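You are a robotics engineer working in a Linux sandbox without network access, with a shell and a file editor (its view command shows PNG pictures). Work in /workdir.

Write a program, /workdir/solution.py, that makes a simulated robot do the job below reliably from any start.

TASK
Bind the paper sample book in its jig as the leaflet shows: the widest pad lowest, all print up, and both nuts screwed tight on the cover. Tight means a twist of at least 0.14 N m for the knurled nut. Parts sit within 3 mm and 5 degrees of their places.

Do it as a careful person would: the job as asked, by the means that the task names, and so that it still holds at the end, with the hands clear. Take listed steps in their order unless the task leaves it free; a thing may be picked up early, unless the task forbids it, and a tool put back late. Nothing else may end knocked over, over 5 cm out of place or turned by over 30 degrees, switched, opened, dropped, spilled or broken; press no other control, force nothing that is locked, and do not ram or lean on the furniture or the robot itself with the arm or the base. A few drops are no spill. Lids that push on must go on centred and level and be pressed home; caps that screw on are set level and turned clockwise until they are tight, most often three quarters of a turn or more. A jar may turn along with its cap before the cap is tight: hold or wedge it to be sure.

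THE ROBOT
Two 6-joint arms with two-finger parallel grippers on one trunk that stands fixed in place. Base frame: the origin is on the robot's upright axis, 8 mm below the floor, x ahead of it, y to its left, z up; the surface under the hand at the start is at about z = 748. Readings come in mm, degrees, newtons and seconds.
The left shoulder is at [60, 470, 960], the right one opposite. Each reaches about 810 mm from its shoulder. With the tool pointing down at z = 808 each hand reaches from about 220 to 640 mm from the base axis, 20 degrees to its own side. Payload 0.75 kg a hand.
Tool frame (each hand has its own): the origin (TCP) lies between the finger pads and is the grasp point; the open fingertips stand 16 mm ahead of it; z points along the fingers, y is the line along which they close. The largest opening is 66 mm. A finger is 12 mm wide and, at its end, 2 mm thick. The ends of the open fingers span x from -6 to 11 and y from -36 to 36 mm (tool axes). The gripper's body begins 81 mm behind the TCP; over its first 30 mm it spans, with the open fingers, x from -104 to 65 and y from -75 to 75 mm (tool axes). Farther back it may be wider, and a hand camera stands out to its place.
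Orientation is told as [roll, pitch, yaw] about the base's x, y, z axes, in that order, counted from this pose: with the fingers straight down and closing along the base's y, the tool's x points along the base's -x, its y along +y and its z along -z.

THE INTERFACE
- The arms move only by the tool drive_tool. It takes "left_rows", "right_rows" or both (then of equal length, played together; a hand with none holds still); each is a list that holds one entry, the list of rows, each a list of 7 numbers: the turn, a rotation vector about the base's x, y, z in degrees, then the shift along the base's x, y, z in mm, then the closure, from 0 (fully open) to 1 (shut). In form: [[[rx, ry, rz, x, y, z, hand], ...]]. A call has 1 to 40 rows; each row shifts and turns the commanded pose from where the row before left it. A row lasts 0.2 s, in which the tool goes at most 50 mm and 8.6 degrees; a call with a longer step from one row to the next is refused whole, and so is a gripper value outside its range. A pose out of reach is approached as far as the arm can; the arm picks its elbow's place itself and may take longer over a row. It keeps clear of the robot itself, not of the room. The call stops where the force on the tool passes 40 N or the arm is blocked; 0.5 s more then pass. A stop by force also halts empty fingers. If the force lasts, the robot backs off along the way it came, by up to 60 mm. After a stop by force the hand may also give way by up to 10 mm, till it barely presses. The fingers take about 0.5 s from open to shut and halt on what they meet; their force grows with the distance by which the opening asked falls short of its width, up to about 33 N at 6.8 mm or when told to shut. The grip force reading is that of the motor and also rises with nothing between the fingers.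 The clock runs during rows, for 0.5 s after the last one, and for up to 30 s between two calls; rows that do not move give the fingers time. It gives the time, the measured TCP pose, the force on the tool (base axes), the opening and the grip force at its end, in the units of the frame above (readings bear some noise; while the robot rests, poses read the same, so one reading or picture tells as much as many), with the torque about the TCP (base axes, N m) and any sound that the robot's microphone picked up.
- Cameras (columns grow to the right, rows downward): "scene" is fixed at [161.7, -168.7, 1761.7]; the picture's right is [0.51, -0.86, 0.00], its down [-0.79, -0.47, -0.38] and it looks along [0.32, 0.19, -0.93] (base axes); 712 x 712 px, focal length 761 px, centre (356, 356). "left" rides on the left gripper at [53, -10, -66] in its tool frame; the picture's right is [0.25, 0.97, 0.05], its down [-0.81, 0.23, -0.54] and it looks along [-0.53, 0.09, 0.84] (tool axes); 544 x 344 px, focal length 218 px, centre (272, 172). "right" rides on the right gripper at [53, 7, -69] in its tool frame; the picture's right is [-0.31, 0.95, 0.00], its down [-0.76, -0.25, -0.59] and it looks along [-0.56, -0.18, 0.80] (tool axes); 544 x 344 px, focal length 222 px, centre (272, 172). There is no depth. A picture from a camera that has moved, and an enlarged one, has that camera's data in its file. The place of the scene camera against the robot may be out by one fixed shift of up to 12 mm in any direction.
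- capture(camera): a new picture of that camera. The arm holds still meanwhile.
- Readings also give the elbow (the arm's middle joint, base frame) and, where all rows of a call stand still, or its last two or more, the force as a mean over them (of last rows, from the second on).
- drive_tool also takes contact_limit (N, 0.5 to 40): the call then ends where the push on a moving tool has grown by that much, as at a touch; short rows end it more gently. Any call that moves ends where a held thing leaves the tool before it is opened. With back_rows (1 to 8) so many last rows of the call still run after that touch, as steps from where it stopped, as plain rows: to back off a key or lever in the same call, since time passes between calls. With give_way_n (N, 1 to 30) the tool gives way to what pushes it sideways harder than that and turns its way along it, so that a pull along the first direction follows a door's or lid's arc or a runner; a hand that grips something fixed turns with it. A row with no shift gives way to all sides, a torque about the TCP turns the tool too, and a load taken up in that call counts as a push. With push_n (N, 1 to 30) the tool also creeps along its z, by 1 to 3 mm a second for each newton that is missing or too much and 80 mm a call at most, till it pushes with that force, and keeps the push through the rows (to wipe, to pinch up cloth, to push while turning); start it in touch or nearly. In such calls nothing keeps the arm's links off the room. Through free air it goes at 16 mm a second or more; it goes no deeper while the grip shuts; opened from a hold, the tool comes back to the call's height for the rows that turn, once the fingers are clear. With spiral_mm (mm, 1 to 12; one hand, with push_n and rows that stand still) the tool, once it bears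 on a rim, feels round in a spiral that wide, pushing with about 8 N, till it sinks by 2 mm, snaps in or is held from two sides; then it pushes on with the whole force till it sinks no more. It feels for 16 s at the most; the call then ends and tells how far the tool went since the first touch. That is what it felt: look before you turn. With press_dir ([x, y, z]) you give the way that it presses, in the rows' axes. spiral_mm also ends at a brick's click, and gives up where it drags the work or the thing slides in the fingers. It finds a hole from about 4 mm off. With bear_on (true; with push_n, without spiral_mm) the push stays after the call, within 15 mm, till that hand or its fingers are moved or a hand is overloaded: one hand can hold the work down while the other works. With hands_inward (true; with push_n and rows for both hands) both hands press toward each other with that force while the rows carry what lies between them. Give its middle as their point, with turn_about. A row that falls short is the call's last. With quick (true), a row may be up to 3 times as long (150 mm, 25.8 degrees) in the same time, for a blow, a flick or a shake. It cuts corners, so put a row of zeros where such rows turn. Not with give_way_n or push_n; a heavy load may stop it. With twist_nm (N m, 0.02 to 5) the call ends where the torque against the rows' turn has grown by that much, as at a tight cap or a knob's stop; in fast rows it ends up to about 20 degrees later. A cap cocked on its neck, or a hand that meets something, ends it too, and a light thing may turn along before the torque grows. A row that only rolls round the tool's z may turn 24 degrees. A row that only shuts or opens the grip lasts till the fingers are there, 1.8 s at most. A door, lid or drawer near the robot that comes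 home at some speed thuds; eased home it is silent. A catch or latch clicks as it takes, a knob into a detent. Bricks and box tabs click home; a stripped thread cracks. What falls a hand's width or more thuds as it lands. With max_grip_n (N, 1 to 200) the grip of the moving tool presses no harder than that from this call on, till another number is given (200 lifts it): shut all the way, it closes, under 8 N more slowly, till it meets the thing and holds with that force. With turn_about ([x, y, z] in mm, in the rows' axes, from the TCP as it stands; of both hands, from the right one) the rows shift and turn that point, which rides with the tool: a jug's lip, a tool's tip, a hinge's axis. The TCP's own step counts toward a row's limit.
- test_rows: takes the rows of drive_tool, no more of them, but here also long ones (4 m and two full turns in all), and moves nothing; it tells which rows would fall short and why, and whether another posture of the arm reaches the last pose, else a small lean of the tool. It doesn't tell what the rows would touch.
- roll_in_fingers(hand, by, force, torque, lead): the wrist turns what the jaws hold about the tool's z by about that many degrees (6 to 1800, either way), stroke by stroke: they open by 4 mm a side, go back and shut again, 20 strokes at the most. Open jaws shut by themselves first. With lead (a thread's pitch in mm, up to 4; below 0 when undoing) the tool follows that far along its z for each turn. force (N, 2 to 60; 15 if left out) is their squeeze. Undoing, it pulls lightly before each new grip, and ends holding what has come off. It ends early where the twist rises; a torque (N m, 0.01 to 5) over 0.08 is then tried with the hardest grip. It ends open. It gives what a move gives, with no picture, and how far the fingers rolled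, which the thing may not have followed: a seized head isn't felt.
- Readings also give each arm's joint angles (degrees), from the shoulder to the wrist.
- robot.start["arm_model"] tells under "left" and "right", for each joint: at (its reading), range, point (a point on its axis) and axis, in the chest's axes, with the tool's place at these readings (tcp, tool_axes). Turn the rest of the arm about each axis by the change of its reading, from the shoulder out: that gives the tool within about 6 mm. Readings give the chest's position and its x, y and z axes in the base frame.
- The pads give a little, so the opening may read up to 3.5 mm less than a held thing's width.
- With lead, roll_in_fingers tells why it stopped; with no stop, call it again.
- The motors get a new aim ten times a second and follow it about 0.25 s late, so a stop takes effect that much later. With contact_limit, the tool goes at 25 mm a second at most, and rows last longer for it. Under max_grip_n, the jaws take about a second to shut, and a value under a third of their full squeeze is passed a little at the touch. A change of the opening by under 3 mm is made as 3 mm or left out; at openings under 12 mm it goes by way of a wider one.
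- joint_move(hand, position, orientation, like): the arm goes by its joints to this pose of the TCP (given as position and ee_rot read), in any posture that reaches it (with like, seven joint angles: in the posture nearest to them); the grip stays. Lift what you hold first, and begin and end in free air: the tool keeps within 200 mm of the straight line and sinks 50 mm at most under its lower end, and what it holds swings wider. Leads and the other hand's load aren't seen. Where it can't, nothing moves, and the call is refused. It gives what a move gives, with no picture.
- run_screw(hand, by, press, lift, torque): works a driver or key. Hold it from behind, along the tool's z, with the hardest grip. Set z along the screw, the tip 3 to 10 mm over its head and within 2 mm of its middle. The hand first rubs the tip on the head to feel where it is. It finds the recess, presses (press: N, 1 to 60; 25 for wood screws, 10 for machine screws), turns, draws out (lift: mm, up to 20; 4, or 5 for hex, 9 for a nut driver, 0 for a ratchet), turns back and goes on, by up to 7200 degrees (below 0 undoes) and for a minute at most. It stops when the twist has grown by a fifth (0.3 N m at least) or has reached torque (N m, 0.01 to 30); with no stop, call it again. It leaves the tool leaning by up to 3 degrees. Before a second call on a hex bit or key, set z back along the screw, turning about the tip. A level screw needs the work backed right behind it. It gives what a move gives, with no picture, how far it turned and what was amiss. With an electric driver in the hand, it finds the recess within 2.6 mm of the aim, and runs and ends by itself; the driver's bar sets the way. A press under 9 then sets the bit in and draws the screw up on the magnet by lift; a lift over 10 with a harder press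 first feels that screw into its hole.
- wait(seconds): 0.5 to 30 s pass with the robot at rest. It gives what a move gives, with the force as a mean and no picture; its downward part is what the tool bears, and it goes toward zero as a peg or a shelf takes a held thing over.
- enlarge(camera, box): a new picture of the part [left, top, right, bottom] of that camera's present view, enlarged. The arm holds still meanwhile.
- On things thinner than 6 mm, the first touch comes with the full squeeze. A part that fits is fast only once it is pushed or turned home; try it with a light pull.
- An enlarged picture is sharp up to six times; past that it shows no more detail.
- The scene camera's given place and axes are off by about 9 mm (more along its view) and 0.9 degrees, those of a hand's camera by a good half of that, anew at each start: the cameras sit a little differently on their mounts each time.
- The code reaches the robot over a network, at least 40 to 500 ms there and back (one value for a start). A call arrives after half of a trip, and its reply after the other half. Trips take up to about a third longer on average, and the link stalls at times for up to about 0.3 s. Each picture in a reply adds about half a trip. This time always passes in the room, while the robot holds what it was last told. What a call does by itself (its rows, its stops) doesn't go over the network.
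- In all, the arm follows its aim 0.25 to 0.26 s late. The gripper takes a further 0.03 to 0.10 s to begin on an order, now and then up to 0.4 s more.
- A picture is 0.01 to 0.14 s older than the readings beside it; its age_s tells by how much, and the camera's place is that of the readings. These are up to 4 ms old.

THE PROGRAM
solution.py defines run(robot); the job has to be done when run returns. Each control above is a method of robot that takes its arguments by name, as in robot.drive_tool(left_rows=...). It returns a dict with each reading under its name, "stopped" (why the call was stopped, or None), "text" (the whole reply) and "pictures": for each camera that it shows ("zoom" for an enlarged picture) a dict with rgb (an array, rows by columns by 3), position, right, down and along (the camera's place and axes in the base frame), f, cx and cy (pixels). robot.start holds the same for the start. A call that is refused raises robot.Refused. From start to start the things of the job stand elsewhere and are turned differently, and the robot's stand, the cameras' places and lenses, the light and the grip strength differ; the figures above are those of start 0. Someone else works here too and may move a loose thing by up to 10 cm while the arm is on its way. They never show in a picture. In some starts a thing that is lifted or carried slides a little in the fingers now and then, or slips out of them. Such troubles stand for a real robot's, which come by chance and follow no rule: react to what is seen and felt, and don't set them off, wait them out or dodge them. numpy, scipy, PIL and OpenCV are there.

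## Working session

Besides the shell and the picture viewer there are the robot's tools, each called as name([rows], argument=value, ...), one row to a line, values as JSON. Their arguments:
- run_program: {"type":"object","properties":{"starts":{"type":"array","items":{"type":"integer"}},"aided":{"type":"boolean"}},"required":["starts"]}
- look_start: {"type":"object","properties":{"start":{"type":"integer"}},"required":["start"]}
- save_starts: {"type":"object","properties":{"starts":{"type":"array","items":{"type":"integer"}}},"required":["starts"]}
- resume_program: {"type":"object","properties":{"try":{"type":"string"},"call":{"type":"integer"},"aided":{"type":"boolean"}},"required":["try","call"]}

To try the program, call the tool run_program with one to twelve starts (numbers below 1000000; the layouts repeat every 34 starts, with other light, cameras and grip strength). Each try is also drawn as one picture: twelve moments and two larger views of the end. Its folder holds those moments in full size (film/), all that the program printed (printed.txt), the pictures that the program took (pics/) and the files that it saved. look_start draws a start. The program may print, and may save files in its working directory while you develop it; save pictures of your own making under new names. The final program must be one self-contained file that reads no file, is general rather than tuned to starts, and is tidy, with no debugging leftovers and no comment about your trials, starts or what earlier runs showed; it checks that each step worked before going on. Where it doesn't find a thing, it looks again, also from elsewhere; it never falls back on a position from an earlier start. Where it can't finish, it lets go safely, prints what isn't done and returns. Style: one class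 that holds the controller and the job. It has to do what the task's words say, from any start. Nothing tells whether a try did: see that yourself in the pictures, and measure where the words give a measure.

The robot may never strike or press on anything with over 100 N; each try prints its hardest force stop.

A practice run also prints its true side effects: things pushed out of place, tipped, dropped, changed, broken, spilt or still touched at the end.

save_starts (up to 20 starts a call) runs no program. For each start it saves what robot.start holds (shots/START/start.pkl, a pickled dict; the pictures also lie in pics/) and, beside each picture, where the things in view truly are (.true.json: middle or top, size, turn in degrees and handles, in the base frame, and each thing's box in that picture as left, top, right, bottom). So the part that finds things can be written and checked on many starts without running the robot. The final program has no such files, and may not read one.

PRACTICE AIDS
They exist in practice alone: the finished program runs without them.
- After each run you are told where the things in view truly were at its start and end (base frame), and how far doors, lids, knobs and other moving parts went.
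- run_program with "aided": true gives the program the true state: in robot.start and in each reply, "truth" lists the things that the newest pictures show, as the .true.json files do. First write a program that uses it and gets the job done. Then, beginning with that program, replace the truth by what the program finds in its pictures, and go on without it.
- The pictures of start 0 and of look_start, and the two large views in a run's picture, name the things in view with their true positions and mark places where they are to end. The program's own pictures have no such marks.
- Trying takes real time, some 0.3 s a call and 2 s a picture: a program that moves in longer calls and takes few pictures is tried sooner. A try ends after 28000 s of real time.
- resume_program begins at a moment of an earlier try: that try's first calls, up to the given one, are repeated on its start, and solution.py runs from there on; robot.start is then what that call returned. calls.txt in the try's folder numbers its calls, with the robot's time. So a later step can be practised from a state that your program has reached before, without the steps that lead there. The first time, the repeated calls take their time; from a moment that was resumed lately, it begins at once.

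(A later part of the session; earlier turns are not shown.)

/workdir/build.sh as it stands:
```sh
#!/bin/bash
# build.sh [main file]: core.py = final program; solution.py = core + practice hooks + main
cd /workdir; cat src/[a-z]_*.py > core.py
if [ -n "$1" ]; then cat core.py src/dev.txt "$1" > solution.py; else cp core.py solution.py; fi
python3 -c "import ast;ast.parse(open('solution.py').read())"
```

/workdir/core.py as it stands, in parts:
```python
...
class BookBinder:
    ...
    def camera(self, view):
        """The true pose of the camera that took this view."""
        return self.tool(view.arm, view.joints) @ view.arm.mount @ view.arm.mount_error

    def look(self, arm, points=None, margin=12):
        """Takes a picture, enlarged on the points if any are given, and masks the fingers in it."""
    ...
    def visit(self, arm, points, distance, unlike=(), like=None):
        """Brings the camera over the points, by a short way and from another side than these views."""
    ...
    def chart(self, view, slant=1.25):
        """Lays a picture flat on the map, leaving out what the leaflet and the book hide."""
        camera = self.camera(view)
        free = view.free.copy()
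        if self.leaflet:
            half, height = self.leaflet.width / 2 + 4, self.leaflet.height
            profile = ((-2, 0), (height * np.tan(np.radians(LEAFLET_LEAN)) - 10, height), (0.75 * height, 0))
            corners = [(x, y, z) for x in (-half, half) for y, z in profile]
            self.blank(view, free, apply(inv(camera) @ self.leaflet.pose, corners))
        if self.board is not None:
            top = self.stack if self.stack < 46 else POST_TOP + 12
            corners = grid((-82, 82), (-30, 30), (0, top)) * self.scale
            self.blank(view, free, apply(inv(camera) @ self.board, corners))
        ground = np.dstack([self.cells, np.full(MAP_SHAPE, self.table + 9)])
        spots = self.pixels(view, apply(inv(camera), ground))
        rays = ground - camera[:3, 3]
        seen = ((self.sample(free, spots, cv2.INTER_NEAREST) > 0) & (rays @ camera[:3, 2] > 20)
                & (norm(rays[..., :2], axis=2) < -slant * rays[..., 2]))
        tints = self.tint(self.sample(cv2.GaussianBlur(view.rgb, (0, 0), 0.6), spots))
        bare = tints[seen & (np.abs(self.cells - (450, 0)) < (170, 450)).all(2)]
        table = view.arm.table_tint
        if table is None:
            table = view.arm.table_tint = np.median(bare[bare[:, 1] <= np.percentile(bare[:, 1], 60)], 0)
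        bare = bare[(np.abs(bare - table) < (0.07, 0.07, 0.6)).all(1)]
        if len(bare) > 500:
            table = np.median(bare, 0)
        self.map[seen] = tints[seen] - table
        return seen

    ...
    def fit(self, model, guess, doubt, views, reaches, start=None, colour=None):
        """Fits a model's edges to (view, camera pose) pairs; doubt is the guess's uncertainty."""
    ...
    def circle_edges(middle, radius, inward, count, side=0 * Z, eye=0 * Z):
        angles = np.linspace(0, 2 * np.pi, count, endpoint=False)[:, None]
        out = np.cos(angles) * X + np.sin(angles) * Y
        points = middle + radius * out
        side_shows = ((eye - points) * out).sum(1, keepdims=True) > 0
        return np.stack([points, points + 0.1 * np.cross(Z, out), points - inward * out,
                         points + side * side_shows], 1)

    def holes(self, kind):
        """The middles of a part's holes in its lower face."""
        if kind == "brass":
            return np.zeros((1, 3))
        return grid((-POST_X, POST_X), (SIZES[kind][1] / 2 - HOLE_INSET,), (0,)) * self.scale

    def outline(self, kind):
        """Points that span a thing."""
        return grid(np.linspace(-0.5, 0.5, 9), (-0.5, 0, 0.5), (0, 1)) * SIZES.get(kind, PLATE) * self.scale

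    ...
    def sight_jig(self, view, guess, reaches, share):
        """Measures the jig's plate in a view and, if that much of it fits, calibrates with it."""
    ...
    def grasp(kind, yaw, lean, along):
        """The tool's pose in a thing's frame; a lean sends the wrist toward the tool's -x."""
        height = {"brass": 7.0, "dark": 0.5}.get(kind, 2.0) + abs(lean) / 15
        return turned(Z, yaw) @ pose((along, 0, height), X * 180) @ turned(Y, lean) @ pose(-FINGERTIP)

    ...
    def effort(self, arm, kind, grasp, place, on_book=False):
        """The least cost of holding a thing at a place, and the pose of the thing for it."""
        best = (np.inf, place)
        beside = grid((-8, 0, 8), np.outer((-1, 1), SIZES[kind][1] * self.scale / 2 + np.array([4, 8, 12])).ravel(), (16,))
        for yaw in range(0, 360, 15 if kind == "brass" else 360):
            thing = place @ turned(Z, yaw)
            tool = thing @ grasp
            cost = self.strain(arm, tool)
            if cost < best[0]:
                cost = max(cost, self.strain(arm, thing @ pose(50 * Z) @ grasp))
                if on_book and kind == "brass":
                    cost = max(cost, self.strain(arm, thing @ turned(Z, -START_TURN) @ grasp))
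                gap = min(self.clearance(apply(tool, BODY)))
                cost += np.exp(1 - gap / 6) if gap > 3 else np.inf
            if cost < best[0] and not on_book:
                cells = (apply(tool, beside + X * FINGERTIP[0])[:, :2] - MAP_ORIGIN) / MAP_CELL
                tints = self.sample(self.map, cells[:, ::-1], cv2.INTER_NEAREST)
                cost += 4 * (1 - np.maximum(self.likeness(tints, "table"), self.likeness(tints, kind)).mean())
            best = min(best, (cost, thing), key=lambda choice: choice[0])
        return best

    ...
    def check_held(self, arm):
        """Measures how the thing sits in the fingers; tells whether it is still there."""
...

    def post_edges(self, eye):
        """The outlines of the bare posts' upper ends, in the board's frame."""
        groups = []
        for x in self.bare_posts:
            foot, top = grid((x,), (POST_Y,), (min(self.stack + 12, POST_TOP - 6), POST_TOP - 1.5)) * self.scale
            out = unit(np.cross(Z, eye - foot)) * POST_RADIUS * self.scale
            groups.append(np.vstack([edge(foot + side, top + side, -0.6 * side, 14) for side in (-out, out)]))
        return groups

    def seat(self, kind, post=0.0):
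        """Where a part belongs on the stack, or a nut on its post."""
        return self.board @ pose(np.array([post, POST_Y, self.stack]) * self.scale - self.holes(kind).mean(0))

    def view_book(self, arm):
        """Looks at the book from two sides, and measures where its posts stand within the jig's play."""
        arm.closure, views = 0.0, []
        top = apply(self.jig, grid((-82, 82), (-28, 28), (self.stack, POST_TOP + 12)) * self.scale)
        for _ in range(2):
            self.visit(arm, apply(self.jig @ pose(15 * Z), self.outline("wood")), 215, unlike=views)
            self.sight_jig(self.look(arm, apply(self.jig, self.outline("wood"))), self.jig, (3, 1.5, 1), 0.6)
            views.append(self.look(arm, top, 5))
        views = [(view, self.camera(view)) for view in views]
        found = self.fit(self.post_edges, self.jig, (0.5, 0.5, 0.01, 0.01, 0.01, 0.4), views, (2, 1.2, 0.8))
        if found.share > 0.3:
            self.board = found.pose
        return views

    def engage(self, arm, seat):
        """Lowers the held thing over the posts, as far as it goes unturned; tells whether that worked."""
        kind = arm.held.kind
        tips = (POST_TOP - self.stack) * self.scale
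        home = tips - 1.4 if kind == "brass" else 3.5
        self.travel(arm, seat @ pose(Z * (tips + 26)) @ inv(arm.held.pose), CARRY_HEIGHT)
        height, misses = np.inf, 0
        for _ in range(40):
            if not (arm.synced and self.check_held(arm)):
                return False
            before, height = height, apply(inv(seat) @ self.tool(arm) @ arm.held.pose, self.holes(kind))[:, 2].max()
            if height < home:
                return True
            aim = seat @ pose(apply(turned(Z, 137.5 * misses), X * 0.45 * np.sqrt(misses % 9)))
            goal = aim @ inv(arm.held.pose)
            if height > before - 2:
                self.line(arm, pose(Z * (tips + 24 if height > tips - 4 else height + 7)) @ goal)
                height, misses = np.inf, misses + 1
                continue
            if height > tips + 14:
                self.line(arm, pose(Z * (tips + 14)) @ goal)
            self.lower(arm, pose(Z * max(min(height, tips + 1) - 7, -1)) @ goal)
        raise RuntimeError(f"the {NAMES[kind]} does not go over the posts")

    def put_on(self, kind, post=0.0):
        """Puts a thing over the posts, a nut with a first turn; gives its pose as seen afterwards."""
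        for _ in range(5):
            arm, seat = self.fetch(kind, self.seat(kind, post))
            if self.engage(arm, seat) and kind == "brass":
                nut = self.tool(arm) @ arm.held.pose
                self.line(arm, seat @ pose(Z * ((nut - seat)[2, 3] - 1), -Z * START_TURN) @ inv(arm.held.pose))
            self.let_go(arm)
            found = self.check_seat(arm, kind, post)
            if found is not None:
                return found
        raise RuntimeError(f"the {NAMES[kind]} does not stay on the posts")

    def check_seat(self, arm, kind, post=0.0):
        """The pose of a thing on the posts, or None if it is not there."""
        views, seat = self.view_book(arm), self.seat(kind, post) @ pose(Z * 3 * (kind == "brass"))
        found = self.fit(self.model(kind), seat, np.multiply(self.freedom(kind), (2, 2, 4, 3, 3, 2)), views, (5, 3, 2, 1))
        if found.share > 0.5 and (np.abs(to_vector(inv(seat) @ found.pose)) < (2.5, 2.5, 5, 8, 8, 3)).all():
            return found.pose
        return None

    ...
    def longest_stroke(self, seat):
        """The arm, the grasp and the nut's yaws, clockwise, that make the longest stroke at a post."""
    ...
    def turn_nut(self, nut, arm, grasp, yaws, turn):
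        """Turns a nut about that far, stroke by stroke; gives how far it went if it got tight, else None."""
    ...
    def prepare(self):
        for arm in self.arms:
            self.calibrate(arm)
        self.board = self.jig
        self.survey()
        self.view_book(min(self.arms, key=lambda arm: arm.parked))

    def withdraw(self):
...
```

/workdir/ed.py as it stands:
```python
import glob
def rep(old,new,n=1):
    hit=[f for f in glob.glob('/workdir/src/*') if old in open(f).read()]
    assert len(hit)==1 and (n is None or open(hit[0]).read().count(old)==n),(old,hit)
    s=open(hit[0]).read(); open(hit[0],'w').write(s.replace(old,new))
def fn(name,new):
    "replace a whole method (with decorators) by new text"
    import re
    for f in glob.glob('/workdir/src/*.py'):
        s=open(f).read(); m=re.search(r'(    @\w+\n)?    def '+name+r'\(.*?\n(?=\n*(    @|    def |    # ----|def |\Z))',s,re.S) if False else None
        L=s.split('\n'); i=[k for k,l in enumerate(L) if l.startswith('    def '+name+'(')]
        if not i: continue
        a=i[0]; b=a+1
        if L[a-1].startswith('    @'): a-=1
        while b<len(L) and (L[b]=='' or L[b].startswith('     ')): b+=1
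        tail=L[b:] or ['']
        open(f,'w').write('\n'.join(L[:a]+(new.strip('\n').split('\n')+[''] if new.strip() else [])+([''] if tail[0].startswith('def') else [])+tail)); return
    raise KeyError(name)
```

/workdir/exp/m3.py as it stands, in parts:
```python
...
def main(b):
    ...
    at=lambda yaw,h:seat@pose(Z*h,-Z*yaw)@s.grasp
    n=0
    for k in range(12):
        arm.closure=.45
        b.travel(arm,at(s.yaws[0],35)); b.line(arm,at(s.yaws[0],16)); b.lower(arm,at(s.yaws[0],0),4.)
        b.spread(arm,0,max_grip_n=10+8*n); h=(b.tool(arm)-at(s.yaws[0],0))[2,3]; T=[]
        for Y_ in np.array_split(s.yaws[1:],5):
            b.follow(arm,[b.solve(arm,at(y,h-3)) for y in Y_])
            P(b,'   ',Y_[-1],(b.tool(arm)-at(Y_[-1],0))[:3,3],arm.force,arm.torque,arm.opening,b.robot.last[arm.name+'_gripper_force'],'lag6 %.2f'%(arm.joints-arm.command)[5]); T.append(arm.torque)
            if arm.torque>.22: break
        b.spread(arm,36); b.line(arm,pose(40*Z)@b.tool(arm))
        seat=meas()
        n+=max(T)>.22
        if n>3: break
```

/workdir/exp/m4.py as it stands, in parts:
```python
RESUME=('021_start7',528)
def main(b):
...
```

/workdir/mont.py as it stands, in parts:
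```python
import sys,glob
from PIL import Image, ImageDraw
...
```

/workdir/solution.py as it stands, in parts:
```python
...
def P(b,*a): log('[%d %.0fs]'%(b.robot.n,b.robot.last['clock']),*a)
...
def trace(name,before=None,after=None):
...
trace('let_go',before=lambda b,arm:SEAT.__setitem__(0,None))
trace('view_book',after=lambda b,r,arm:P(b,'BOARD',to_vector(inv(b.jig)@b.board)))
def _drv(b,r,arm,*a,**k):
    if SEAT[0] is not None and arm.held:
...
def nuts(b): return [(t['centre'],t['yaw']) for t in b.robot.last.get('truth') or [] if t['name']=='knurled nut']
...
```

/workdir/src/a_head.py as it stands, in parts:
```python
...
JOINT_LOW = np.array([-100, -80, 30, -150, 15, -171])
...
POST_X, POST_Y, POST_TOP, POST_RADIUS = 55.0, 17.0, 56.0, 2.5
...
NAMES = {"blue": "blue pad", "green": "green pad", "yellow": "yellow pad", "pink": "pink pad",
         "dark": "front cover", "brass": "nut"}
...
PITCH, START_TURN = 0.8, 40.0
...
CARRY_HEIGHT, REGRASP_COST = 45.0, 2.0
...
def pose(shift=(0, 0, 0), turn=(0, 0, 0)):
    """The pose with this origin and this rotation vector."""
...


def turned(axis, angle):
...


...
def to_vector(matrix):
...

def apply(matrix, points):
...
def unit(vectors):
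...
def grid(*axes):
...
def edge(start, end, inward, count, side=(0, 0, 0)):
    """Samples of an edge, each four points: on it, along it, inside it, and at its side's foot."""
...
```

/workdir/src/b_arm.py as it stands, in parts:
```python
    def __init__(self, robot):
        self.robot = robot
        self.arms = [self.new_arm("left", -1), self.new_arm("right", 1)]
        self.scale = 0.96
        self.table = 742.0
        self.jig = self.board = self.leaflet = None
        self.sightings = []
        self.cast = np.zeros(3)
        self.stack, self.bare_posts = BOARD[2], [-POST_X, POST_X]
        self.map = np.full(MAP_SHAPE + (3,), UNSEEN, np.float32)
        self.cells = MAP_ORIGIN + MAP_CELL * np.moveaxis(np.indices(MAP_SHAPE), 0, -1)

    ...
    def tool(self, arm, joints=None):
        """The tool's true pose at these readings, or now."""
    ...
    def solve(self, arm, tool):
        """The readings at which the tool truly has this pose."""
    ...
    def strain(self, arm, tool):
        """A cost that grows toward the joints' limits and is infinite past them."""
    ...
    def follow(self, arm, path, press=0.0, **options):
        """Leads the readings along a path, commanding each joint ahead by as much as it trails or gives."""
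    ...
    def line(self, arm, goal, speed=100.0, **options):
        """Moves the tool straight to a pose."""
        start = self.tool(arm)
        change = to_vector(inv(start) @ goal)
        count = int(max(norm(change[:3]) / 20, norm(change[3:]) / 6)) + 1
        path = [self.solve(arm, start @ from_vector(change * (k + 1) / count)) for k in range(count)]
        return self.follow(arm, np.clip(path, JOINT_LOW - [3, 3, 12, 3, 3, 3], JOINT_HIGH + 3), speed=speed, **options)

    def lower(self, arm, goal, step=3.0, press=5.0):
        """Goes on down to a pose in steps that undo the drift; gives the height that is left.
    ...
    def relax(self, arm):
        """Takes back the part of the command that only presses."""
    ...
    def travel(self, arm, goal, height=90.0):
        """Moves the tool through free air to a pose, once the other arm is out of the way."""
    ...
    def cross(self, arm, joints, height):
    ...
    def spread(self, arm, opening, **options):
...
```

View /workdir/pics/a.png

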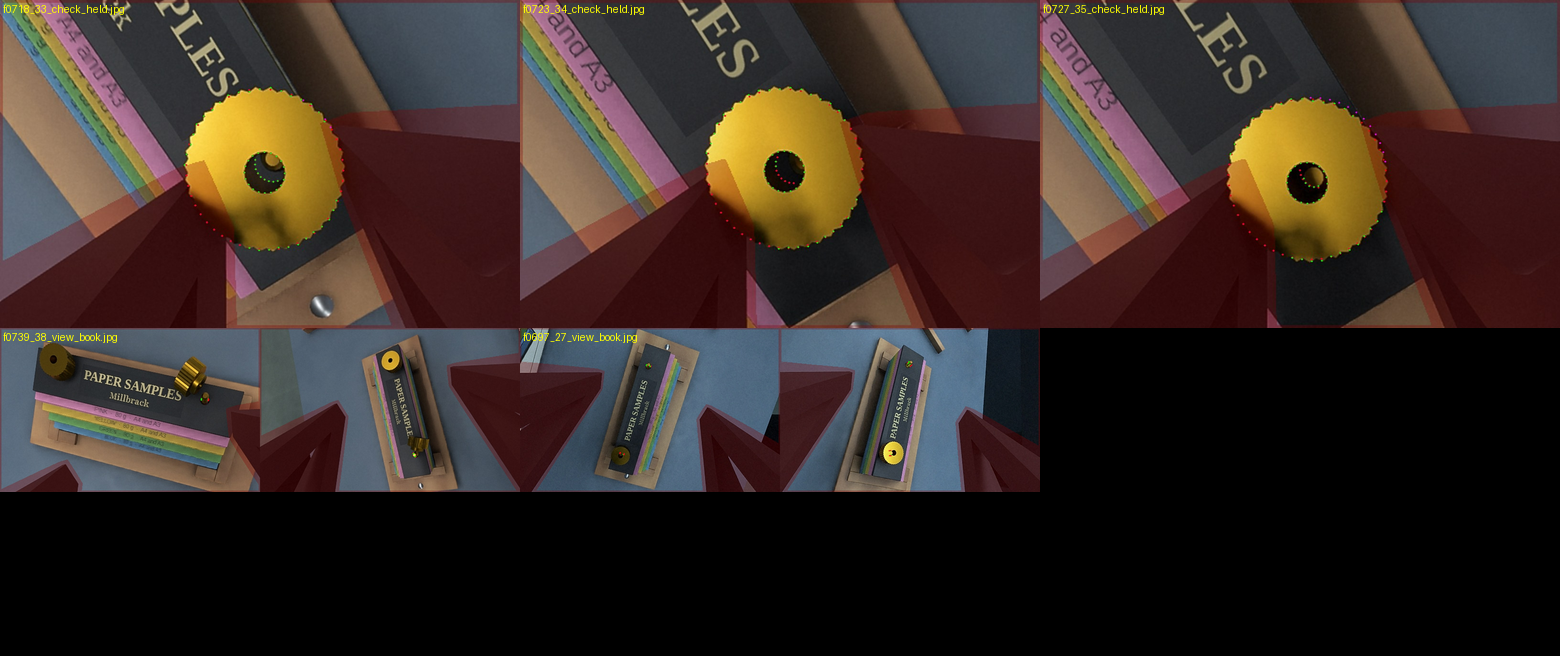

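```bash
cd /workdir; cat > /tmp/e3.py <<'EOF'
import sys; sys.path.insert(0,'/workdir')
from ed import *
rep('''        return self.follow(arm, np.clip(path, JOINT_LOW - [3, 3, 12''','''        path = np.unwrap([arm.joints] + path, period=360, axis=0)[1:]
        return self.follow(arm, np.clip(path, JOINT_LOW - [3, 3, 12''')
rep('''                    cost = max(cost, self.strain(arm, thing @ turned(Z, -START_TURN) @ grasp))
''','''                    cost = max(cost, *(self.strain(arm, thing @ turned(Z, -turn) @ grasp)
                                       for turn in np.linspace(-10, START_TURN, 5)))
''')
fn('post_edges','''
    def post_edges(self, eye, posts):
        """The outlines of the posts' upper ends against what lies behind them, in the board's frame."""
        groups = []
        for x in posts:
            foot, top = grid((x,), (POST_Y,), (POST_TOP - 6, POST_TOP - 0.85)) * self.scale
            ring = self.circle_edges(top, POST_RADIUS * self.scale, -3.5, 24, -Z, eye)
            groups.append(ring[ring[:, 3, 2] == top[2]])
            out = unit(np.cross(Z, eye - foot)) * POST_RADIUS * self.scale
            groups += [edge(foot + side, top + side, 1.4 * side, 8) for side in (-out, out)]
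        return groups
''')
fn('view_book','''
    def sight_posts(self, arm, seat):
        """Corrects a seat by where the hand that holds the thing for it sees the posts."""
        kind = arm.held.kind
        aside = -24 * X if kind == "brass" else -36 * Y
        self.travel(arm, seat @ pose(aside + Z * ((POST_TOP - self.stack) * self.scale + 22)) @ inv(arm.held.pose), CARRY_HEIGHT)
        posts = np.sign(apply(inv(self.jig) @ seat, self.holes(kind))[:, 0]) * POST_X
        views = [self.look(arm, apply(self.jig, grid((x,), (POST_Y,), (POST_TOP - 3,)) * self.scale), 28) for x in posts]
        found = self.fit(partial(self.post_edges, posts=posts), self.jig, (1.5, 1.5, 0.4, 0.01, 0.01, 0.5),
                         [(view, self.camera(view)) for view in views], (3, 2, 1, 0.6))
        return found.pose @ inv(self.jig) @ seat if found.share > 0.5 else seat

    def view_book(self, arm, points):
        """Looks at these points of the book from two sides."""
        arm.closure, views = 0.0, []
        for _ in range(2):
            self.visit(arm, apply(self.jig @ pose(15 * Z), self.outline("wood")), 215, unlike=views)
            self.sight_jig(self.look(arm, apply(self.jig, self.outline("wood"))), self.jig, (3, 1.5, 1), 0.6)
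            views.append(self.look(arm, points, 8))
        return [(view, self.camera(view)) for view in views]
''')
fn('engage','''
    def engage(self, arm, seat):
        """Lowers the held thing over the posts, as far as it goes unturned; tells whether that worked."""
        kind = arm.held.kind
        tips = (POST_TOP - self.stack) * self.scale
        home = tips - 1.6 if kind == "brass" else 3.5
        blocked, misses = False, 0
        while misses < 12:
            if not (arm.synced and self.check_held(arm)):
                return False
            height = apply(inv(seat) @ self.tool(arm) @ arm.held.pose, self.holes(kind))[:, 2].max()
            if height < home:
                return True
            misses += blocked
            goal = seat @ pose(apply(turned(Z, 137.5 * misses), X * 0.35 * np.sqrt(misses))) @ inv(arm.held.pose)
            if blocked:
                self.line(arm, pose(Z * (tips + 20 if height > tips - 4 else height + 7)) @ goal)
            if height > tips - 4:
                self.line(arm, pose(Z * (tips + 12)) @ goal)
            blocked = self.lower(arm, pose(Z * max(min(height, tips + 1) - 7, -1)) @ goal) > 0.5
        raise RuntimeError(f"the {NAMES[kind]} does not go over the posts")
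''')
rep('''            if self.engage(arm, seat) and''','''            seat = self.sight_posts(arm, seat)
            if self.engage(arm, seat) and''')
rep('''        views, seat = self.view_book(arm), self.seat(kind, post) @ pose(Z * 3 * (kind == "brass"))
''','''        seat = self.seat(kind, post) @ pose(Z * 3 * (kind == "brass"))
        views = self.view_book(arm, apply(seat, self.outline(kind)))
''')
rep("return self.board @ pose(np.array([post","return self.jig @ pose(np.array([post")
rep("        self.board = self.jig\n","")
rep("        self.view_book(min(self.arms, key=lambda arm: arm.parked))\n","")
rep("self.jig = self.board = self.leaflet = None","self.jig = self.leaflet = None")
rep("        if self.board is not None:\n            top =","        if self.leaflet:\n            top =")
rep("inv(camera) @ self.board, corners","inv(camera) @ self.jig, corners")
rep("trace('view_book',after=lambda b,r,arm:P(b,'BOARD',to_vector(inv(b.jig)@b.board)))\n","")
EOF
python3 /tmp/e3.py
cat > exp/m5.py <<'EOF'
RESUME=('021_start7',528)
def main(b):
    b.bare_posts=[-POST_X,POST_X]; post=-POST_X
    nut=b.put_on('brass',post); s=b.longest_stroke(b.seat('brass',post)); arm=s.arm
    seat=b.seat('brass',post); off=(inv(seat)@nut)[:3,3]
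    b.turn_nut(seat@pose(off),arm,s.grasp,s.yaws,1500)
    G=b.grasp('brass',0,0,0); radial=to_vector(seat)[5]-np.degrees(np.arctan2(*(seat[:3,3]-arm.shoulder)[1::-1]))
    at=lambda yaw,h:seat@pose(Z*h,-Z*(yaw+radial))@G
    def state(yaw,*a): P(b,'   ',*a,'at %.0f'%-to_vector(b.tool(arm)@inv(at(0,0)))[5],(b.tool(arm)-at(yaw,0))[:3,3],arm.force,arm.torque,arm.opening,b.robot.last[arm.name+'_gripper_force'],'lag6 %.2f'%(arm.joints-arm.command)[5])
    def take(y):
        arm.closure=.45; b.travel(arm,at(y,30)); b.line(arm,at(y,10)); b.lower(arm,at(y,1),4.); b.spread(arm,0); return (b.tool(arm)-at(y,0))[2,3]
    def drop(): b.relax(arm); b.spread(arm,36); b.line(arm,pose(30*Z)@b.tool(arm))
    n=0
    for k in range(12):
        h=take(-30); T=[]
        for y in range(-30,31,5):
            b.follow(arm,[b.solve(arm,at(y,h))],5.); state(y,k,y); T.append(abs(arm.torque))
            if norm((b.tool(arm)-at(y,0))[:2,3])>5: break
        drop(); b.look(arm); P(b,nuts(b)); n+=max(T)>.15
        if n>2: break
    for tw in (.1,.14,.18,.22,.26,.3):
        h=take(-20); r=b.follow(arm,[b.solve(arm,at(y,h)) for y in range(-20,21,4)],5.,twist_nm=tw); state(20,'twist',tw,r); drop(); b.look(arm); P(b,nuts(b))
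EOF
./build.sh exp/m5.py
```

```text
(no output)
```

resume_program(try="021_start7", call=528, aided=true)

```text
start 7: the program ran to its end; ended at 1634 s after 520 calls; force stops 0; side effects: none; picture: runs/027_start7/film.png
truly, at the start (base frame, mm): sample pad middle [342.0, 39.0, 744.0], turned 61.0 degrees; sample pad middle [392.0, 264.0, 757.0], turned 99.0 degrees; sample pad middle [641.0, 364.0, 744.0], turned -81.0 degrees; sample pad middle [439.0, -324.0, 753.0], turned -138.0 degrees; front cover middle [546.0, -44.0, 741.0], turned 77.0 degrees; knurled nut middle [391.0, 6.0, 746.0], turned 143.0 degrees; knurled nut middle [606.0, -271.0, 746.0], turned 52.0 degrees; paper rest middle [448.0, 324.0, 745.0], turned -88.0 degrees; back board middle [462.0, 41.0, 774.0], turned -91.0 degrees; paper rest middle [429.0, -216.0, 745.0], turned -125.0 degrees; leaflet middle [722.0, 27.0, 873.0], turned -92.0 degrees
truly, at the end (base frame, mm): sample pad middle [463.0, 40.0, 755.0], turned -91.0 degrees; sample pad middle [465.0, 40.0, 765.0], turned -91.0 degrees; sample pad middle [468.0, 40.0, 775.0], turned -91.0 degrees; sample pad middle [471.0, 40.0, 784.0], turned -91.0 degrees; front cover middle [474.0, 40.0, 791.0], turned -91.0 degrees; knurled nut middle [496.0, 182.0, 750.0], turned 157.0 degrees; knurled nut middle [480.0, 93.0, 804.0], turned 165.0 degrees; back board middle [463.0, 40.0, 774.0], turned -91.0 degrees; paper rest middle [448.0, 324.0, 745.0], turned -88.0 degrees; leaflet middle [722.0, 27.0, 873.0], turned -92.0 degrees; paper rest middle [431.0, -214.0, 745.0], turned -125.0 degrees; dinosaur skull middle [444.0, -568.0, 766.0], turned -119.0 degrees; horn piece middle [399.0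, -650.0, 771.0], turned -119.0 degrees; neck frill middle [476.0, -626.0, 782.0], turned -119.0 degrees; small leg frame middle [524.0, -653.0, 795.0], turned -119.0 degrees; leg holder middle [500.0, -639.0, 746.0], turned -119.0 degrees
```

```bash
cd /workdir; grep -v "   nut " $(./L)/log.txt | cut -c1-150 | tail -150
```

```text
[748 1157s]     3 -10 at -10 [ 0.29  0.28 -2.23] 8.3 0.0 19.9 30.1 lag6 0.30
[749 1158s]     3 -5 at -5 [ 0.31  0.44 -2.22] 9.9 0.02 19.9 29.3 lag6 0.11
[750 1160s]     3 0 at -3 [ 0.23  0.31 -2.22] 7.6 0.07 19.9 29.8 lag6 -357.13
   !! 751 drive_tool None ['left hand out of reach, approached as far as the arm can: row 2 (row 2: joint 6 at its end (1 is at the shoulder); short b
[751 1160s]     3 5 at -3 [-0.17  0.   -2.11] 3.0 0.05 19.9 29.8 lag6 0.00
[753 1170s]     3 10 at 11 [ 0.3   0.42 -5.79] 11.7 -0.05 19.5 30.1 lag6 -0.96
[754 1172s]     3 15 at 15 [ 0.25  0.35 -5.6 ] 6.6 0.05 19.5 30.3 lag6 0.06
[755 1172s]     3 20 at 21 [ 0.    0.4  -5.49] 4.7 0.08 19.5 29.5 lag6 0.01
[756 1174s]     3 25 at 25 [-0.16  0.47 -5.48] 2.1 0.09 19.5 30.3 lag6 0.40
[757 1175s]     3 30 at 30 [-0.04  0.57 -5.38] 4.3 0.04 19.5 30.2 lag6 0.66
[761 1178s] [([496.0, 182.0, 750.0], 157.0), ([478.0, 95.0, 803.0], 31.0)]
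[769 1196s]     4 -30 at -30 [-1.45  0.77  0.47] 12.7 0.0 19.9 29.7 lag6 -0.07
[770 1197s]     4 -25 at -25 [-1.23  0.69  0.48] 12.8 0.06 19.9 30.1 lag6 0.55
[771 1198s]     4 -20 at -21 [-1.13  0.6   0.47] 12.0 0.05 19.9 30.3 lag6 0.72
[772 1199s]     4 -15 at -15 [-1.16  0.63  0.57] 7.4 0.04 19.9 30.4 lag6 0.65
[773 1200s]     4 -10 at -10 [-0.9   0.58  0.48] 10.3 0.02 19.9 30.1 lag6 0.67
[774 1201s]     4 -5 at -5 [-0.68  0.93  0.58] 9.7 0.08 19.9 29.1 lag6 0.44
[775 1202s]     4 0 at -3 [-0.66  0.7   0.58] 10.1 0.05 19.9 30.5 lag6 -357.20
   !! 776 drive_tool None ['left hand out of reach, approached as far as the arm can: row 2 (row 2: joint 6 at its end (1 is at the shoulder); short b
[776 1203s]     4 5 at -3 [-0.95  0.3   0.59] 9.3 0.07 19.9 29.7 lag6 0.00
[778 1213s]     4 10 at 11 [ 0.31 -0.18 -6.49] 10.0 -0.05 19.5 30.5 lag6 -0.50
[779 1214s]     4 15 at 15 [ 0.16 -0.15 -6.29] 3.8 0.04 19.5 30.0 lag6 0.34
[780 1215s]     4 20 at 20 [ 0.11 -0.2  -6.29] 3.3 0.06 19.5 30.7 lag6 0.48
[781 1216s]     4 25 at 25 [ 0.04 -0.22 -6.38] 2.7 0.03 19.5 29.7 lag6 0.67
[782 1217s]     4 30 at 30 [-0.23 -0.23 -6.38] 2.5 0.03 19.5 30.0 lag6 0.60
[786 1220s] [([496.0, 182.0, 750.0], 157.0), ([478.0, 95.0, 804.0], -29.0)]
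[795 1240s]     5 -30 at -30 [-0.05  0.57 -0.22] 12.9 0.03 19.9 29.8 lag6 0.17
[796 1241s]     5 -25 at -25 [ 0.18  0.38 -0.13] 11.3 0.06 19.9 30.4 lag6 0.67
[797 1242s]     5 -20 at -20 [ 0.17  0.5  -0.23] 10.7 0.01 19.9 30.4 lag6 0.53
[798 1243s]     5 -15 at -15 [ 0.23  0.43 -0.34] 11.6 0.06 19.9 30.1 lag6 0.42
[799 1244s]     5 -10 at -10 [ 0.29  0.47 -0.33] 11.7 0.03 19.9 29.7 lag6 0.50
[800 1245s]     5 -5 at -5 [ 0.22  0.43 -0.13] 11.3 0.04 19.9 29.2 lag6 0.53
[801 1246s]     5 0 at -3 [ 0.24  0.2  -0.12] 10.5 0.02 19.9 29.8 lag6 -357.28
   !! 802 drive_tool None ['left hand out of reach, approached as far as the arm can: row 2 (row 2: joint 6 at its end (1 is at the shoulder); short b
[802 1247s]     5 5 at -2 [ 0.04 -0.   -0.22] 10.3 0.09 19.9 29.7 lag6 0.00
[804 1257s]     5 10 at 11 [ 0.1   0.23 -6.68] 10.8 -0.06 19.5 30.4 lag6 -0.85
[805 1258s]     5 15 at 15 [-0.03  0.16 -6.47] 3.8 0.03 19.5 30.0 lag6 0.39
[806 1259s]     5 20 at 20 [-0.09  0.11 -6.48] 4.0 0.0 19.5 30.0 lag6 0.32
[807 1260s]     5 25 at 25 [-0.25 -0.02 -6.27] 1.7 0.03 19.5 29.9 lag6 0.45
[808 1261s]     5 30 at 30 [-0.42 -0.12 -6.27] 2.3 0.06 19.5 30.0 lag6 0.69
[812 1264s] [([496.0, 182.0, 750.0], 157.0), ([478.0, 95.0, 804.0], -89.0)]
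[821 1284s]     6 -30 at -30 [-0.65  0.37 -0.02] 5.6 0.0 19.9 29.6 lag6 -0.42
[822 1285s]     6 -25 at -25 [-0.23  0.48 -0.13] 5.8 0.04 19.9 30.2 lag6 0.30
[823 1286s]     6 -20 at -20 [-0.23  0.4  -0.13] 7.0 0.06 19.9 29.7 lag6 0.45
[824 1287s]     6 -15 at -15 [ 0.24  0.23 -0.33] 10.9 0.05 19.9 30.3 lag6 0.29
[825 1288s]     6 -10 at -10 [ 0.29  0.17 -0.23] 6.9 0.03 19.9 30.0 lag6 0.63
[826 1289s]     6 -5 at -5 [ 0.13  0.23 -0.22] 6.1 0.02 19.9 30.2 lag6 0.23
[827 1290s]     6 0 at -3 [ 0.24  0.   -0.22] 3.3 0.05 19.9 29.6 lag6 -357.18
   !! 828 drive_tool None ['left hand out of reach, approached as far as the arm can: row 2 (row 2: joint 6 at its end (1 is at the shoulder); short b
[828 1291s]     6 5 at -3 [ 0.15 -0.4  -0.31] 4.2 0.09 19.9 30.5 lag6 0.00
[830 1301s]     6 10 at 11 [ 0.09 -0.31  0.85] -2.6 0.0 19.9 29.9 lag6 -0.64
[831 1302s]     6 15 at 15 [-0.15 -0.58  0.66] 2.6 0.04 19.9 29.6 lag6 -0.03
[832 1303s]     6 20 at 21 [-0.3  -0.63  0.56] 3.7 -0.01 19.9 30.4 lag6 -0.23
[833 1304s]     6 25 at 25 [-0.17 -0.65  0.26] 3.9 0.02 19.9 29.8 lag6 0.26
[834 1305s]     6 30 at 30 [-0.15 -0.76  0.17] 3.7 0.01 19.9 30.2 lag6 0.01
[838 1309s] [([496.0, 182.0, 750.0], 157.0), ([478.0, 95.0, 804.0], -148.0)]
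[848 1328s]     7 -30 at -30 [ 0.95  0.07 -0.93] -0.1 -0.07 19.9 30.3 lag6 -0.02
[849 1329s]     7 -25 at -25 [ 0.77 -0.02 -0.94] 0.0 0.03 19.9 30.0 lag6 0.60
[850 1330s]     7 -20 at -21 [ 0.46  0.   -1.14] 4.7 0.01 19.9 29.8 lag6 0.71
[851 1331s]     7 -15 at -15 [ 0.24  0.24 -0.92] 4.4 0.03 19.9 30.5 lag6 0.55
[852 1332s]     7 -10 at -11 [ 0.49  0.08 -1.03] 9.4 0.03 19.9 30.1 lag6 0.72
[853 1334s]     7 -5 at -5 [ 0.12  0.13 -1.03] 5.6 0.01 19.9 30.0 lag6 0.46
[854 1334s]     7 0 at -3 [-0.06  0.01 -0.92] 3.5 0.04 19.9 29.8 lag6 -357.32
   !! 855 drive_tool None ['left hand out of reach, approached as far as the arm can: row 2 (row 2: joint 6 at its end (1 is at the shoulder); short b
[855 1336s]     7 5 at -3 [-0.25 -0.2  -0.91] 2.8 0.04 19.9 30.3 lag6 0.00
[857 1345s]     7 10 at 11 [ 0.02 -0.47 -6.37] 12.5 -0.04 19.5 30.1 lag6 -0.61
[858 1346s]     7 15 at 16 [-0.32 -0.24 -6.17] 3.6 0.03 19.5 30.1 lag6 0.21
[859 1348s]     7 20 at 20 [-0.57  0.01 -6.36] 3.8 0.0 19.5 29.6 lag6 0.59
[860 1348s]     7 25 at 25 [-0.53 -0.02 -6.15] 1.5 0.02 19.5 29.7 lag6 0.81
[861 1350s]     7 30 at 30 [-0.71  0.08 -6.15] 1.2 0.03 19.5 29.6 lag6 0.88
[865 1353s] [([496.0, 182.0, 750.0], 157.0), ([478.0, 95.0, 804.0], 151.0)]
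[875 1372s]     8 -30 at -30 [ 0.44  0.47 -0.44] 5.8 0.02 19.9 30.1 lag6 -0.42
[876 1374s]     8 -25 at -25 [ 0.58  0.28 -0.52] 7.2 0.04 19.9 30.0 lag6 0.12
[877 1375s]     8 -20 at -20 [ 0.67  0.2  -0.33] 2.2 0.06 19.9 29.7 lag6 0.52
[878 1376s]     8 -15 at -15 [ 0.74  0.13 -0.54] 7.3 0.04 19.9 29.7 lag6 0.50
[879 1377s]     8 -10 at -10 [ 0.69  0.07 -0.83] 4.9 0.0 19.9 30.3 lag6 0.20
[880 1378s]     8 -5 at -5 [ 0.42  0.13 -0.73] 0.6 0.02 19.9 30.0 lag6 0.13
[881 1379s]     8 0 at -3 [ 0.24  0.1  -0.62] 0.0 0.07 19.9 30.2 lag6 -357.11
   !! 882 drive_tool None ['left hand out of reach, approached as far as the arm can: row 2 (row 2: joint 6 at its end (1 is at the shoulder); short b
[882 1380s]     8 5 at -3 [-0.06 -0.1  -0.51] 0.0 0.05 19.9 29.9 lag6 0.00
[884 1390s]     8 10 at 11 [-0.9  -0.01  2.26] 0.8 -0.01 19.9 30.2 lag6 -0.70
[885 1391s]     8 15 at 15 [ 0.26  0.13 -1.02] 12.0 0.05 19.9 30.4 lag6 0.29
[886 1392s]     8 20 at 20 [ 0.41  0.08 -1.21] 13.7 0.03 19.9 29.7 lag6 0.36
[887 1393s]     8 25 at 25 [ 0.45 -0.04 -1.21] 14.2 -0.01 19.9 30.0 lag6 0.55
[888 1394s]     8 30 at 30 [ 0.57 -0.25 -1.51] 11.5 0.02 19.9 29.9 lag6 0.34
[892 1398s] [([496.0, 182.0, 750.0], 157.0), ([479.0, 94.0, 804.0], 92.0)]
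[902 1418s]     9 -30 at -30 [-0.55  0.48 -2.81] 7.0 -0.05 19.9 30.4 lag6 -0.17
[903 1419s]     9 -25 at -25 [-0.13  0.39 -2.71] 0.1 0.03 19.9 29.9 lag6 0.56
[904 1420s]     9 -20 at -21 [-0.03  0.31 -2.71] -0.6 0.04 19.9 30.0 lag6 0.75
[905 1421s]     9 -15 at -15 [ 0.14  0.14 -2.71] -1.1 0.11 19.9 30.0 lag6 0.63
[906 1422s]     9 -10 at -10 [ 0.2  -0.22 -2.81] -1.4 0.07 19.9 30.1 lag6 0.69
[907 1423s]     9 -5 at -5 [ 0.32 -0.06 -2.82] -1.6 0.0 19.9 29.9 lag6 0.64
[908 1424s]     9 0 at -3 [ 0.33 -0.19 -2.82] -1.4 0.04 19.9 30.1 lag6 -357.18
   !! 909 drive_tool None ['left hand out of reach, approached as far as the arm can: row 2 (row 2: joint 6 at its end (1 is at the shoulder); short b
[909 1425s]     9 5 at -2 [-0.16 -0.5  -2.5 ] -0.9 0.04 19.9 29.8 lag6 0.00
[911 1435s]     9 10 at 10 [ 0.18 -0.2  -1.75] 0.4 -0.04 19.9 29.7 lag6 -0.46
[912 1436s]     9 15 at 15 [-0.06 -0.47 -1.84] 5.1 0.06 19.9 30.2 lag6 0.46
[913 1437s]     9 20 at 20 [-0.21 -0.42 -1.83] 4.8 0.04 19.9 29.6 lag6 0.44
[914 1438s]     9 25 at 25 [-0.28 -0.24 -2.23] 4.7 0.03 19.9 29.4 lag6 0.75
[915 1439s]     9 30 at 30 [-0.36 -0.25 -2.43] 5.0 0.02 19.9 29.4 lag6 0.25
[919 1442s] [([496.0, 182.0, 750.0], 157.0), ([478.0, 94.0, 804.0], 33.0)]
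[928 1461s]     10 -30 at -30 [ 0.56 -0.34  1.06] 11.0 0.0 19.9 29.9 lag6 0.18
[929 1462s]     10 -25 at -25 [ 0.58 -0.32  1.16] 4.5 0.07 19.9 29.7 lag6 0.57
[930 1463s]     10 -20 at -20 [ 0.58 -0.5   1.16] 5.7 0.05 19.9 29.5 lag6 0.50
[931 1464s]     10 -15 at -15 [ 0.65 -0.37  1.16] 4.0 0.06 19.9 30.3 lag6 0.46
[932 1465s]     10 -10 at -10 [ 0.39 -0.33  1.15] 2.0 0.02 19.9 30.2 lag6 0.43
[933 1466s]     10 -5 at -5 [ 0.22 -0.38  1.05] 5.0 0.04 19.9 29.7 lag6 0.44
[934 1467s]     10 0 at -3 [ 0.14 -0.6   1.06] 4.4 0.06 19.9 30.5 lag6 -357.14
   !! 935 drive_tool None ['left hand out of reach, approached as far as the arm can: row 2 (row 2: joint 6 at its end (1 is at the shoulder); short b
[935 1468s]     10 5 at -3 [-0.15 -0.91  1.07] 3.8 0.07 19.9 29.9 lag6 0.00
[937 1478s]     10 10 at 11 [ 0.1   0.02 -5.8 ] 8.9 -0.04 19.5 30.2 lag6 -0.94
[938 1479s]     10 15 at 15 [ 0.06 -0.05 -5.5 ] 2.6 0.01 19.5 30.5 lag6 0.16
[939 1480s]     10 20 at 21 [-0.09 -0.2  -5.5 ] 1.5 0.03 19.5 30.1 lag6 0.22
[940 1481s]     10 25 at 25 [-0.35 -0.32 -5.1 ] 1.6 0.03 19.9 29.8 lag6 0.49
[941 1482s]     10 30 at 30 [-0.24 -0.33 -5.5 ] 1.4 0.04 19.5 30.1 lag6 0.53
[945 1486s] [([496.0, 182.0, 750.0], 157.0), ([478.0, 95.0, 804.0], -29.0)]
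[954 1505s]     11 -30 at -30 [-0.05  0.48 -1.81] -3.3 -0.05 19.9 29.8 lag6 -0.34
[955 1506s]     11 -25 at -25 [ 1.38 -0.21 -1.62] 0.2 0.05 19.9 29.7 lag6 0.49
[956 1507s]     11 -20 at -20 [ 1.47 -0.3  -1.63] -0.3 0.02 19.9 30.0 lag6 0.58
[957 1508s]     11 -15 at -16 [ 1.55 -0.47 -1.63] -0.4 0.06 19.9 30.0 lag6 0.72
[958 1509s]     11 -10 at -10 [ 1.7  -0.43 -1.53] -0.5 0.01 19.9 29.7 lag6 0.45
[959 1510s]     11 -5 at -5 [ 1.63 -0.47 -1.33] -1.2 0.08 19.9 29.9 lag6 0.29
[960 1511s]     11 0 at -3 [ 1.54 -0.6  -1.32] -0.1 0.04 19.9 29.3 lag6 -357.15
   !! 961 drive_tool None ['left hand out of reach, approached as far as the arm can: row 2 (row 2: joint 6 at its end (1 is at the shoulder); short b
[961 1512s]     11 5 at -3 [ 0.97 -1.91  0.59] 1.0 0.04 19.9 30.8 lag6 0.00
[963 1522s]     11 10 at 11 [ 0.57  0.7  -1.74] 1.4 -0.02 19.9 30.5 lag6 -1.34
[964 1523s]     11 15 at 16 [ 0.14  1.23 -1.92] 5.5 0.05 19.9 29.9 lag6 -0.42
[965 1524s]     11 20 at 20 [-0.32  1.18 -1.92] 4.9 0.03 19.9 29.6 lag6 -0.27
[966 1525s]     11 25 at 25 [-0.29  1.15 -2.12] 5.1 0.07 19.9 29.9 lag6 -0.19
[967 1526s]     11 30 at 30 [-0.37  1.15 -2.11] 4.6 0.08 19.9 30.2 lag6 -0.34
[971 1530s] [([496.0, 182.0, 750.0], 157.0), ([479.0, 94.0, 804.0], -89.0)]
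   !! 981 drive_tool None ['left hand out of reach, approached as far as the arm can: row 8 (row 8: joint 6 at its end (1 is at the shoulder); short b
[981 1550s]     twist 0.1 False at -3 [-0.57 -1.62  0.19] 5.2 0.04 19.9 29.7 lag6 0.00
[985 1554s] [([496.0, 182.0, 750.0], 157.0), ([478.0, 94.0, 804.0], -107.0)]
   !! 994 drive_tool None ['left hand out of reach, approached as far as the arm can: row 8 (row 8: joint 6 at its end (1 is at the shoulder); short b
[994 1566s]     twist 0.14 False at -3 [-0.69 -1.32  0.17] 8.4 0.1 19.9 29.8 lag6 0.00
[998 1571s] [([496.0, 182.0, 750.0], 157.0), ([479.0, 93.0, 804.0], -124.0)]
   !! 1007 drive_tool None ['left hand out of reach, approached as far as the arm can: row 8 (row 8: joint 6 at its end (1 is at the shoulder); short 
[1007 1583s]     twist 0.18 False at -3 [-1.39 -0.82 -0.32] 6.0 0.06 19.9 30.0 lag6 0.00
[1011 1587s] [([496.0, 182.0, 750.0], 157.0), ([479.0, 93.0, 804.0], -142.0)]
   !! 1020 drive_tool None ['left hand out of reach, approached as far as the arm can: row 8 (row 8: joint 6 at its end (1 is at the shoulder); short 
[1020 1599s]     twist 0.22 False at -3 [-1.6   0.4  -5.28] 10.4 0.05 19.9 30.2 lag6 0.00
[1024 1603s] [([496.0, 182.0, 750.0], 157.0), ([480.0, 93.0, 804.0], -160.0)]
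   !! 1032 drive_tool None ['left hand out of reach, approached as far as the arm can: row 8 (row 8: joint 6 at its end (1 is at the shoulder); short 
[1032 1615s]     twist 0.26 False at -3 [-1.19 -0.02  0.1 ] 7.2 0.06 19.9 30.4 lag6 0.00
[1036 1618s] [([496.0, 182.0, 750.0], 157.0), ([480.0, 93.0, 804.0], -176.0)]
   !! 1044 drive_tool None ['left hand out of reach, approached as far as the arm can: row 8 (row 8: joint 6 at its end (1 is at the shoulder); short 
[1044 1630s]     twist 0.3 False at -3 [-1.4   0.89 -2.29] 10.5 0.06 19.9 30.1 lag6 0.00
[1048 1634s] [([496.0, 182.0, 750.0], 157.0), ([480.0, 93.0, 804.0], 165.0)]
[1048 1634s] end cpu 8
```

```bash
cd /workdir; R=$(./L); grep -v "   nut \|^    [a-z]" $R/log.txt | cut -c1-150 | head -56; python3 mont.py pics/a.png 2 600 $R/f*sight_posts*
```

```text
[533 704s]   fit 1 measure share 0.91 hits 128 moved [-1.61  0.51  1.47 -0.08 -0.71 -0.  ]
[533 704s] PLAN brass [386.39   6.51 739.26  -0.08  -0.71  -0.  ] left lean 15 e 0 flip 0 cost 0.25 direct
[537 721s]   fit 2 pick share 0.51 hits 39 moved [ 0.13 -0.71 -1.16  0.09 -0.28  0.  ]
[539 722s]   fit 3 pick share 0.81 hits 61 moved [-0.1  -0.03 -0.16 -0.02  0.17 -0.  ]
[547 730s]   fit 4 check_held share 0.91 hits 50 moved [-0.33 -0.27  0.35 -0.16  1.26 -0.  ]
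[547 730s] PICK brass True 19.9 [ 0.25 -0.27  1.32 -0.34  1.28  0.08]
[550 740s]   fit 5 sight_posts share 0.70 hits 21 moved [ 0.47 -0.51 -0.22 -0.   -0.   -0.02]
[551 740s]   fit 6 check_held share 0.53 hits 30 moved [-0.07 -0.02 -0.49  0.17  0.23  0.  ]
[551 740s]   fit 7 check_held share 0.35 hits 18 moved [-0.42 -0.48 -5.34  0.27 -9.01  0.01]
[551 740s] ENGAGED False
[560 750s]   fit 10 check_seat share 0.24 hits 34 moved [-0.39  0.9   0.65  3.25  3.68 -0.01]
[560 750s] SEAT brass None
[566 765s]   fit 11 measure share 0.99 hits 146 moved [ 0.31 -1.11 -0.22 -0.21  0.31  0.  ]
[566 765s] PLAN brass [ 600.31 -271.11  737.58   -0.21    0.31    0.  ] right lean 35 e 0 flip 0 cost 1.87 direct
[569 775s]   fit 12 pick share 1.00 hits 76 moved [ 0.39  0.26 -1.13 -0.06  0.19  0.  ]
[571 777s]   fit 13 pick share 0.96 hits 73 moved [-0.11  0.15 -0.02  0.09  0.   -0.  ]
[579 784s]   fit 14 check_held share 0.90 hits 53 moved [ 0.01  0.11  0.99  0.14 -0.38  0.  ]
[579 784s] PICK brass True 19.9 [ 0.94  0.1   5.5   0.3  -0.99  0.1 ]
[581 793s]   fit 15 sight_posts share 0.69 hits 20 moved [ 0.94  0.91  0.11  0.    0.   -0.13]
[582 793s]   fit 16 check_held share 0.88 hits 51 moved [-0.44 -0.05 -1.04 -0.17  2.91  0.  ]
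[583 795s]      holes [-1.5  -0.6   5.59] lag2 1.15 Fz 1.1 follow
[584 796s]      holes [ 0.14 -0.82 -0.67] lag2 1.40 Fz 1.7 lower
[585 796s]      holes [ 3.71 -1.95 -1.05] lag2 1.01 Fz 9.7 lower
[586 796s]   fit 17 check_held share 0.88 hits 49 moved [-0.8   0.05  0.39  0.45  4.08  0.  ]
[587 798s]      holes [ 0.43 -2.87 14.67] lag2 4.08 Fz -3.2 follow
[588 799s]      holes [ 1.7  -2.4  13.94] lag2 3.33 Fz -1.1 follow
[589 800s]      holes [ 0.29 -0.36  6.87] lag2 1.28 Fz 1.5 lower
[590 801s]      holes [-0.99  0.78 -0.42] lag2 1.02 Fz 3.9 lower
[591 802s]      holes [ 0.16  0.42 -3.51] lag2 0.57 Fz 6.5 lower
[592 803s]      holes [ 0.92  0.23 -3.71] lag2 0.26 Fz 8.9 lower
[593 803s]   fit 18 check_held share 0.86 hits 44 moved [ 0.12  0.03  0.17  0.17  0.67 -0.  ]
[593 803s] ENGAGED True
[594 806s]      holes [ 0.27 -4.83 -3.35] lag2 0.72 Fz 5.8 follow
[603 817s]   fit 21 check_seat share 0.99 hits 135 moved [-0.62  1.24  2.14 -0.02 -0.38 -0.  ]
[603 817s] SEAT brass [-0.45  1.21  4.88 -0.02 -0.38 -0.01]
[603 817s] TURN left lean 0 e 3 flip 0 [325 660] 1500
[656 1012s] TURNED False
[663 1020s]     0 -30 at -29 [ 0.84 -0.43 -0.95] 2.0 -0.02 19.9 29.5 lag6 -1.22
[664 1021s]     0 -25 at -24 [ 0.67 -0.52 -1.04] 4.5 0.02 19.9 30.5 lag6 -0.50
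[665 1022s]     0 -20 at -19 [ 0.56 -0.2  -1.24] 3.8 0.06 19.9 30.6 lag6 -0.70
[666 1023s]     0 -15 at -14 [ 0.44 -0.26 -1.34] 5.2 0.02 19.9 30.2 lag6 -0.46
[667 1024s]     0 -10 at -9 [ 0.29 -0.22 -1.33] 5.0 0.07 19.9 30.0 lag6 -0.56
[668 1025s]     0 -5 at -4 [ 0.22 -0.47 -1.53] 6.4 0.06 19.9 29.9 lag6 -0.32
   !! 669 drive_tool None ['left hand out of reach, approached as far as the arm can: row 2 (row 2: joint 6 at its end (1 is at the shoulder); short b
[669 1026s]     0 0 at -3 [ 0.14 -0.59 -1.43] 2.3 0.08 19.9 29.9 lag6 0.00
   !! 670 drive_tool None ['left hand out of reach, approached as far as the arm can: row 2 (row 2: joint 6 at its end (1 is at the shoulder); short b
[670 1027s]     0 5 at -2 [-0.36 -0.8  -1.51] 3.5 0.07 19.9 29.8 lag6 0.00
[672 1037s]     0 10 at 11 [-1.41  1.1  -0.22] 2.4 -0.05 19.9 29.7 lag6 -0.58
[673 1038s]     0 15 at 15 [-0.74  0.83 -1.21] 7.9 0.02 19.9 29.9 lag6 0.25
[674 1039s]     0 20 at 20 [-0.7   0.88 -1.2 ] 8.9 0.08 19.9 29.9 lag6 0.46
[675 1040s]     0 25 at 25 [-0.47  0.96 -1.4 ] 9.2 0.07 19.9 29.7 lag6 0.55
[676 1041s]     0 30 at 30 [-0.44  0.95 -1.4 ] 8.8 0.04 19.9 30.1 lag6 0.45
[680 1045s] [([496.0, 182.0, 750.0], 157.0), ([478.0, 94.0, 801.0], -147.0)]
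[690 1065s]     1 -30 at -30 [ 0.65  0.37 -0.23] 5.7 0.03 19.9 30.2 lag6 -0.34
[691 1066s]     1 -25 at -25 [ 0.78  0.38 -0.12] 1.6 0.06 19.9 30.0 lag6 0.40
[692 1067s]     1 -20 at -20 [ 0.77  0.2  -0.13] 2.1 0.05 19.9 29.8 lag6 0.61
```

```bash
cd /workdir; R=$(./L); python3 mont.py pics/a.png 3 500 $R/f*sight_posts* $R/f0537* $R/f0547* $R/f0551*
```

```text
(no output)
```

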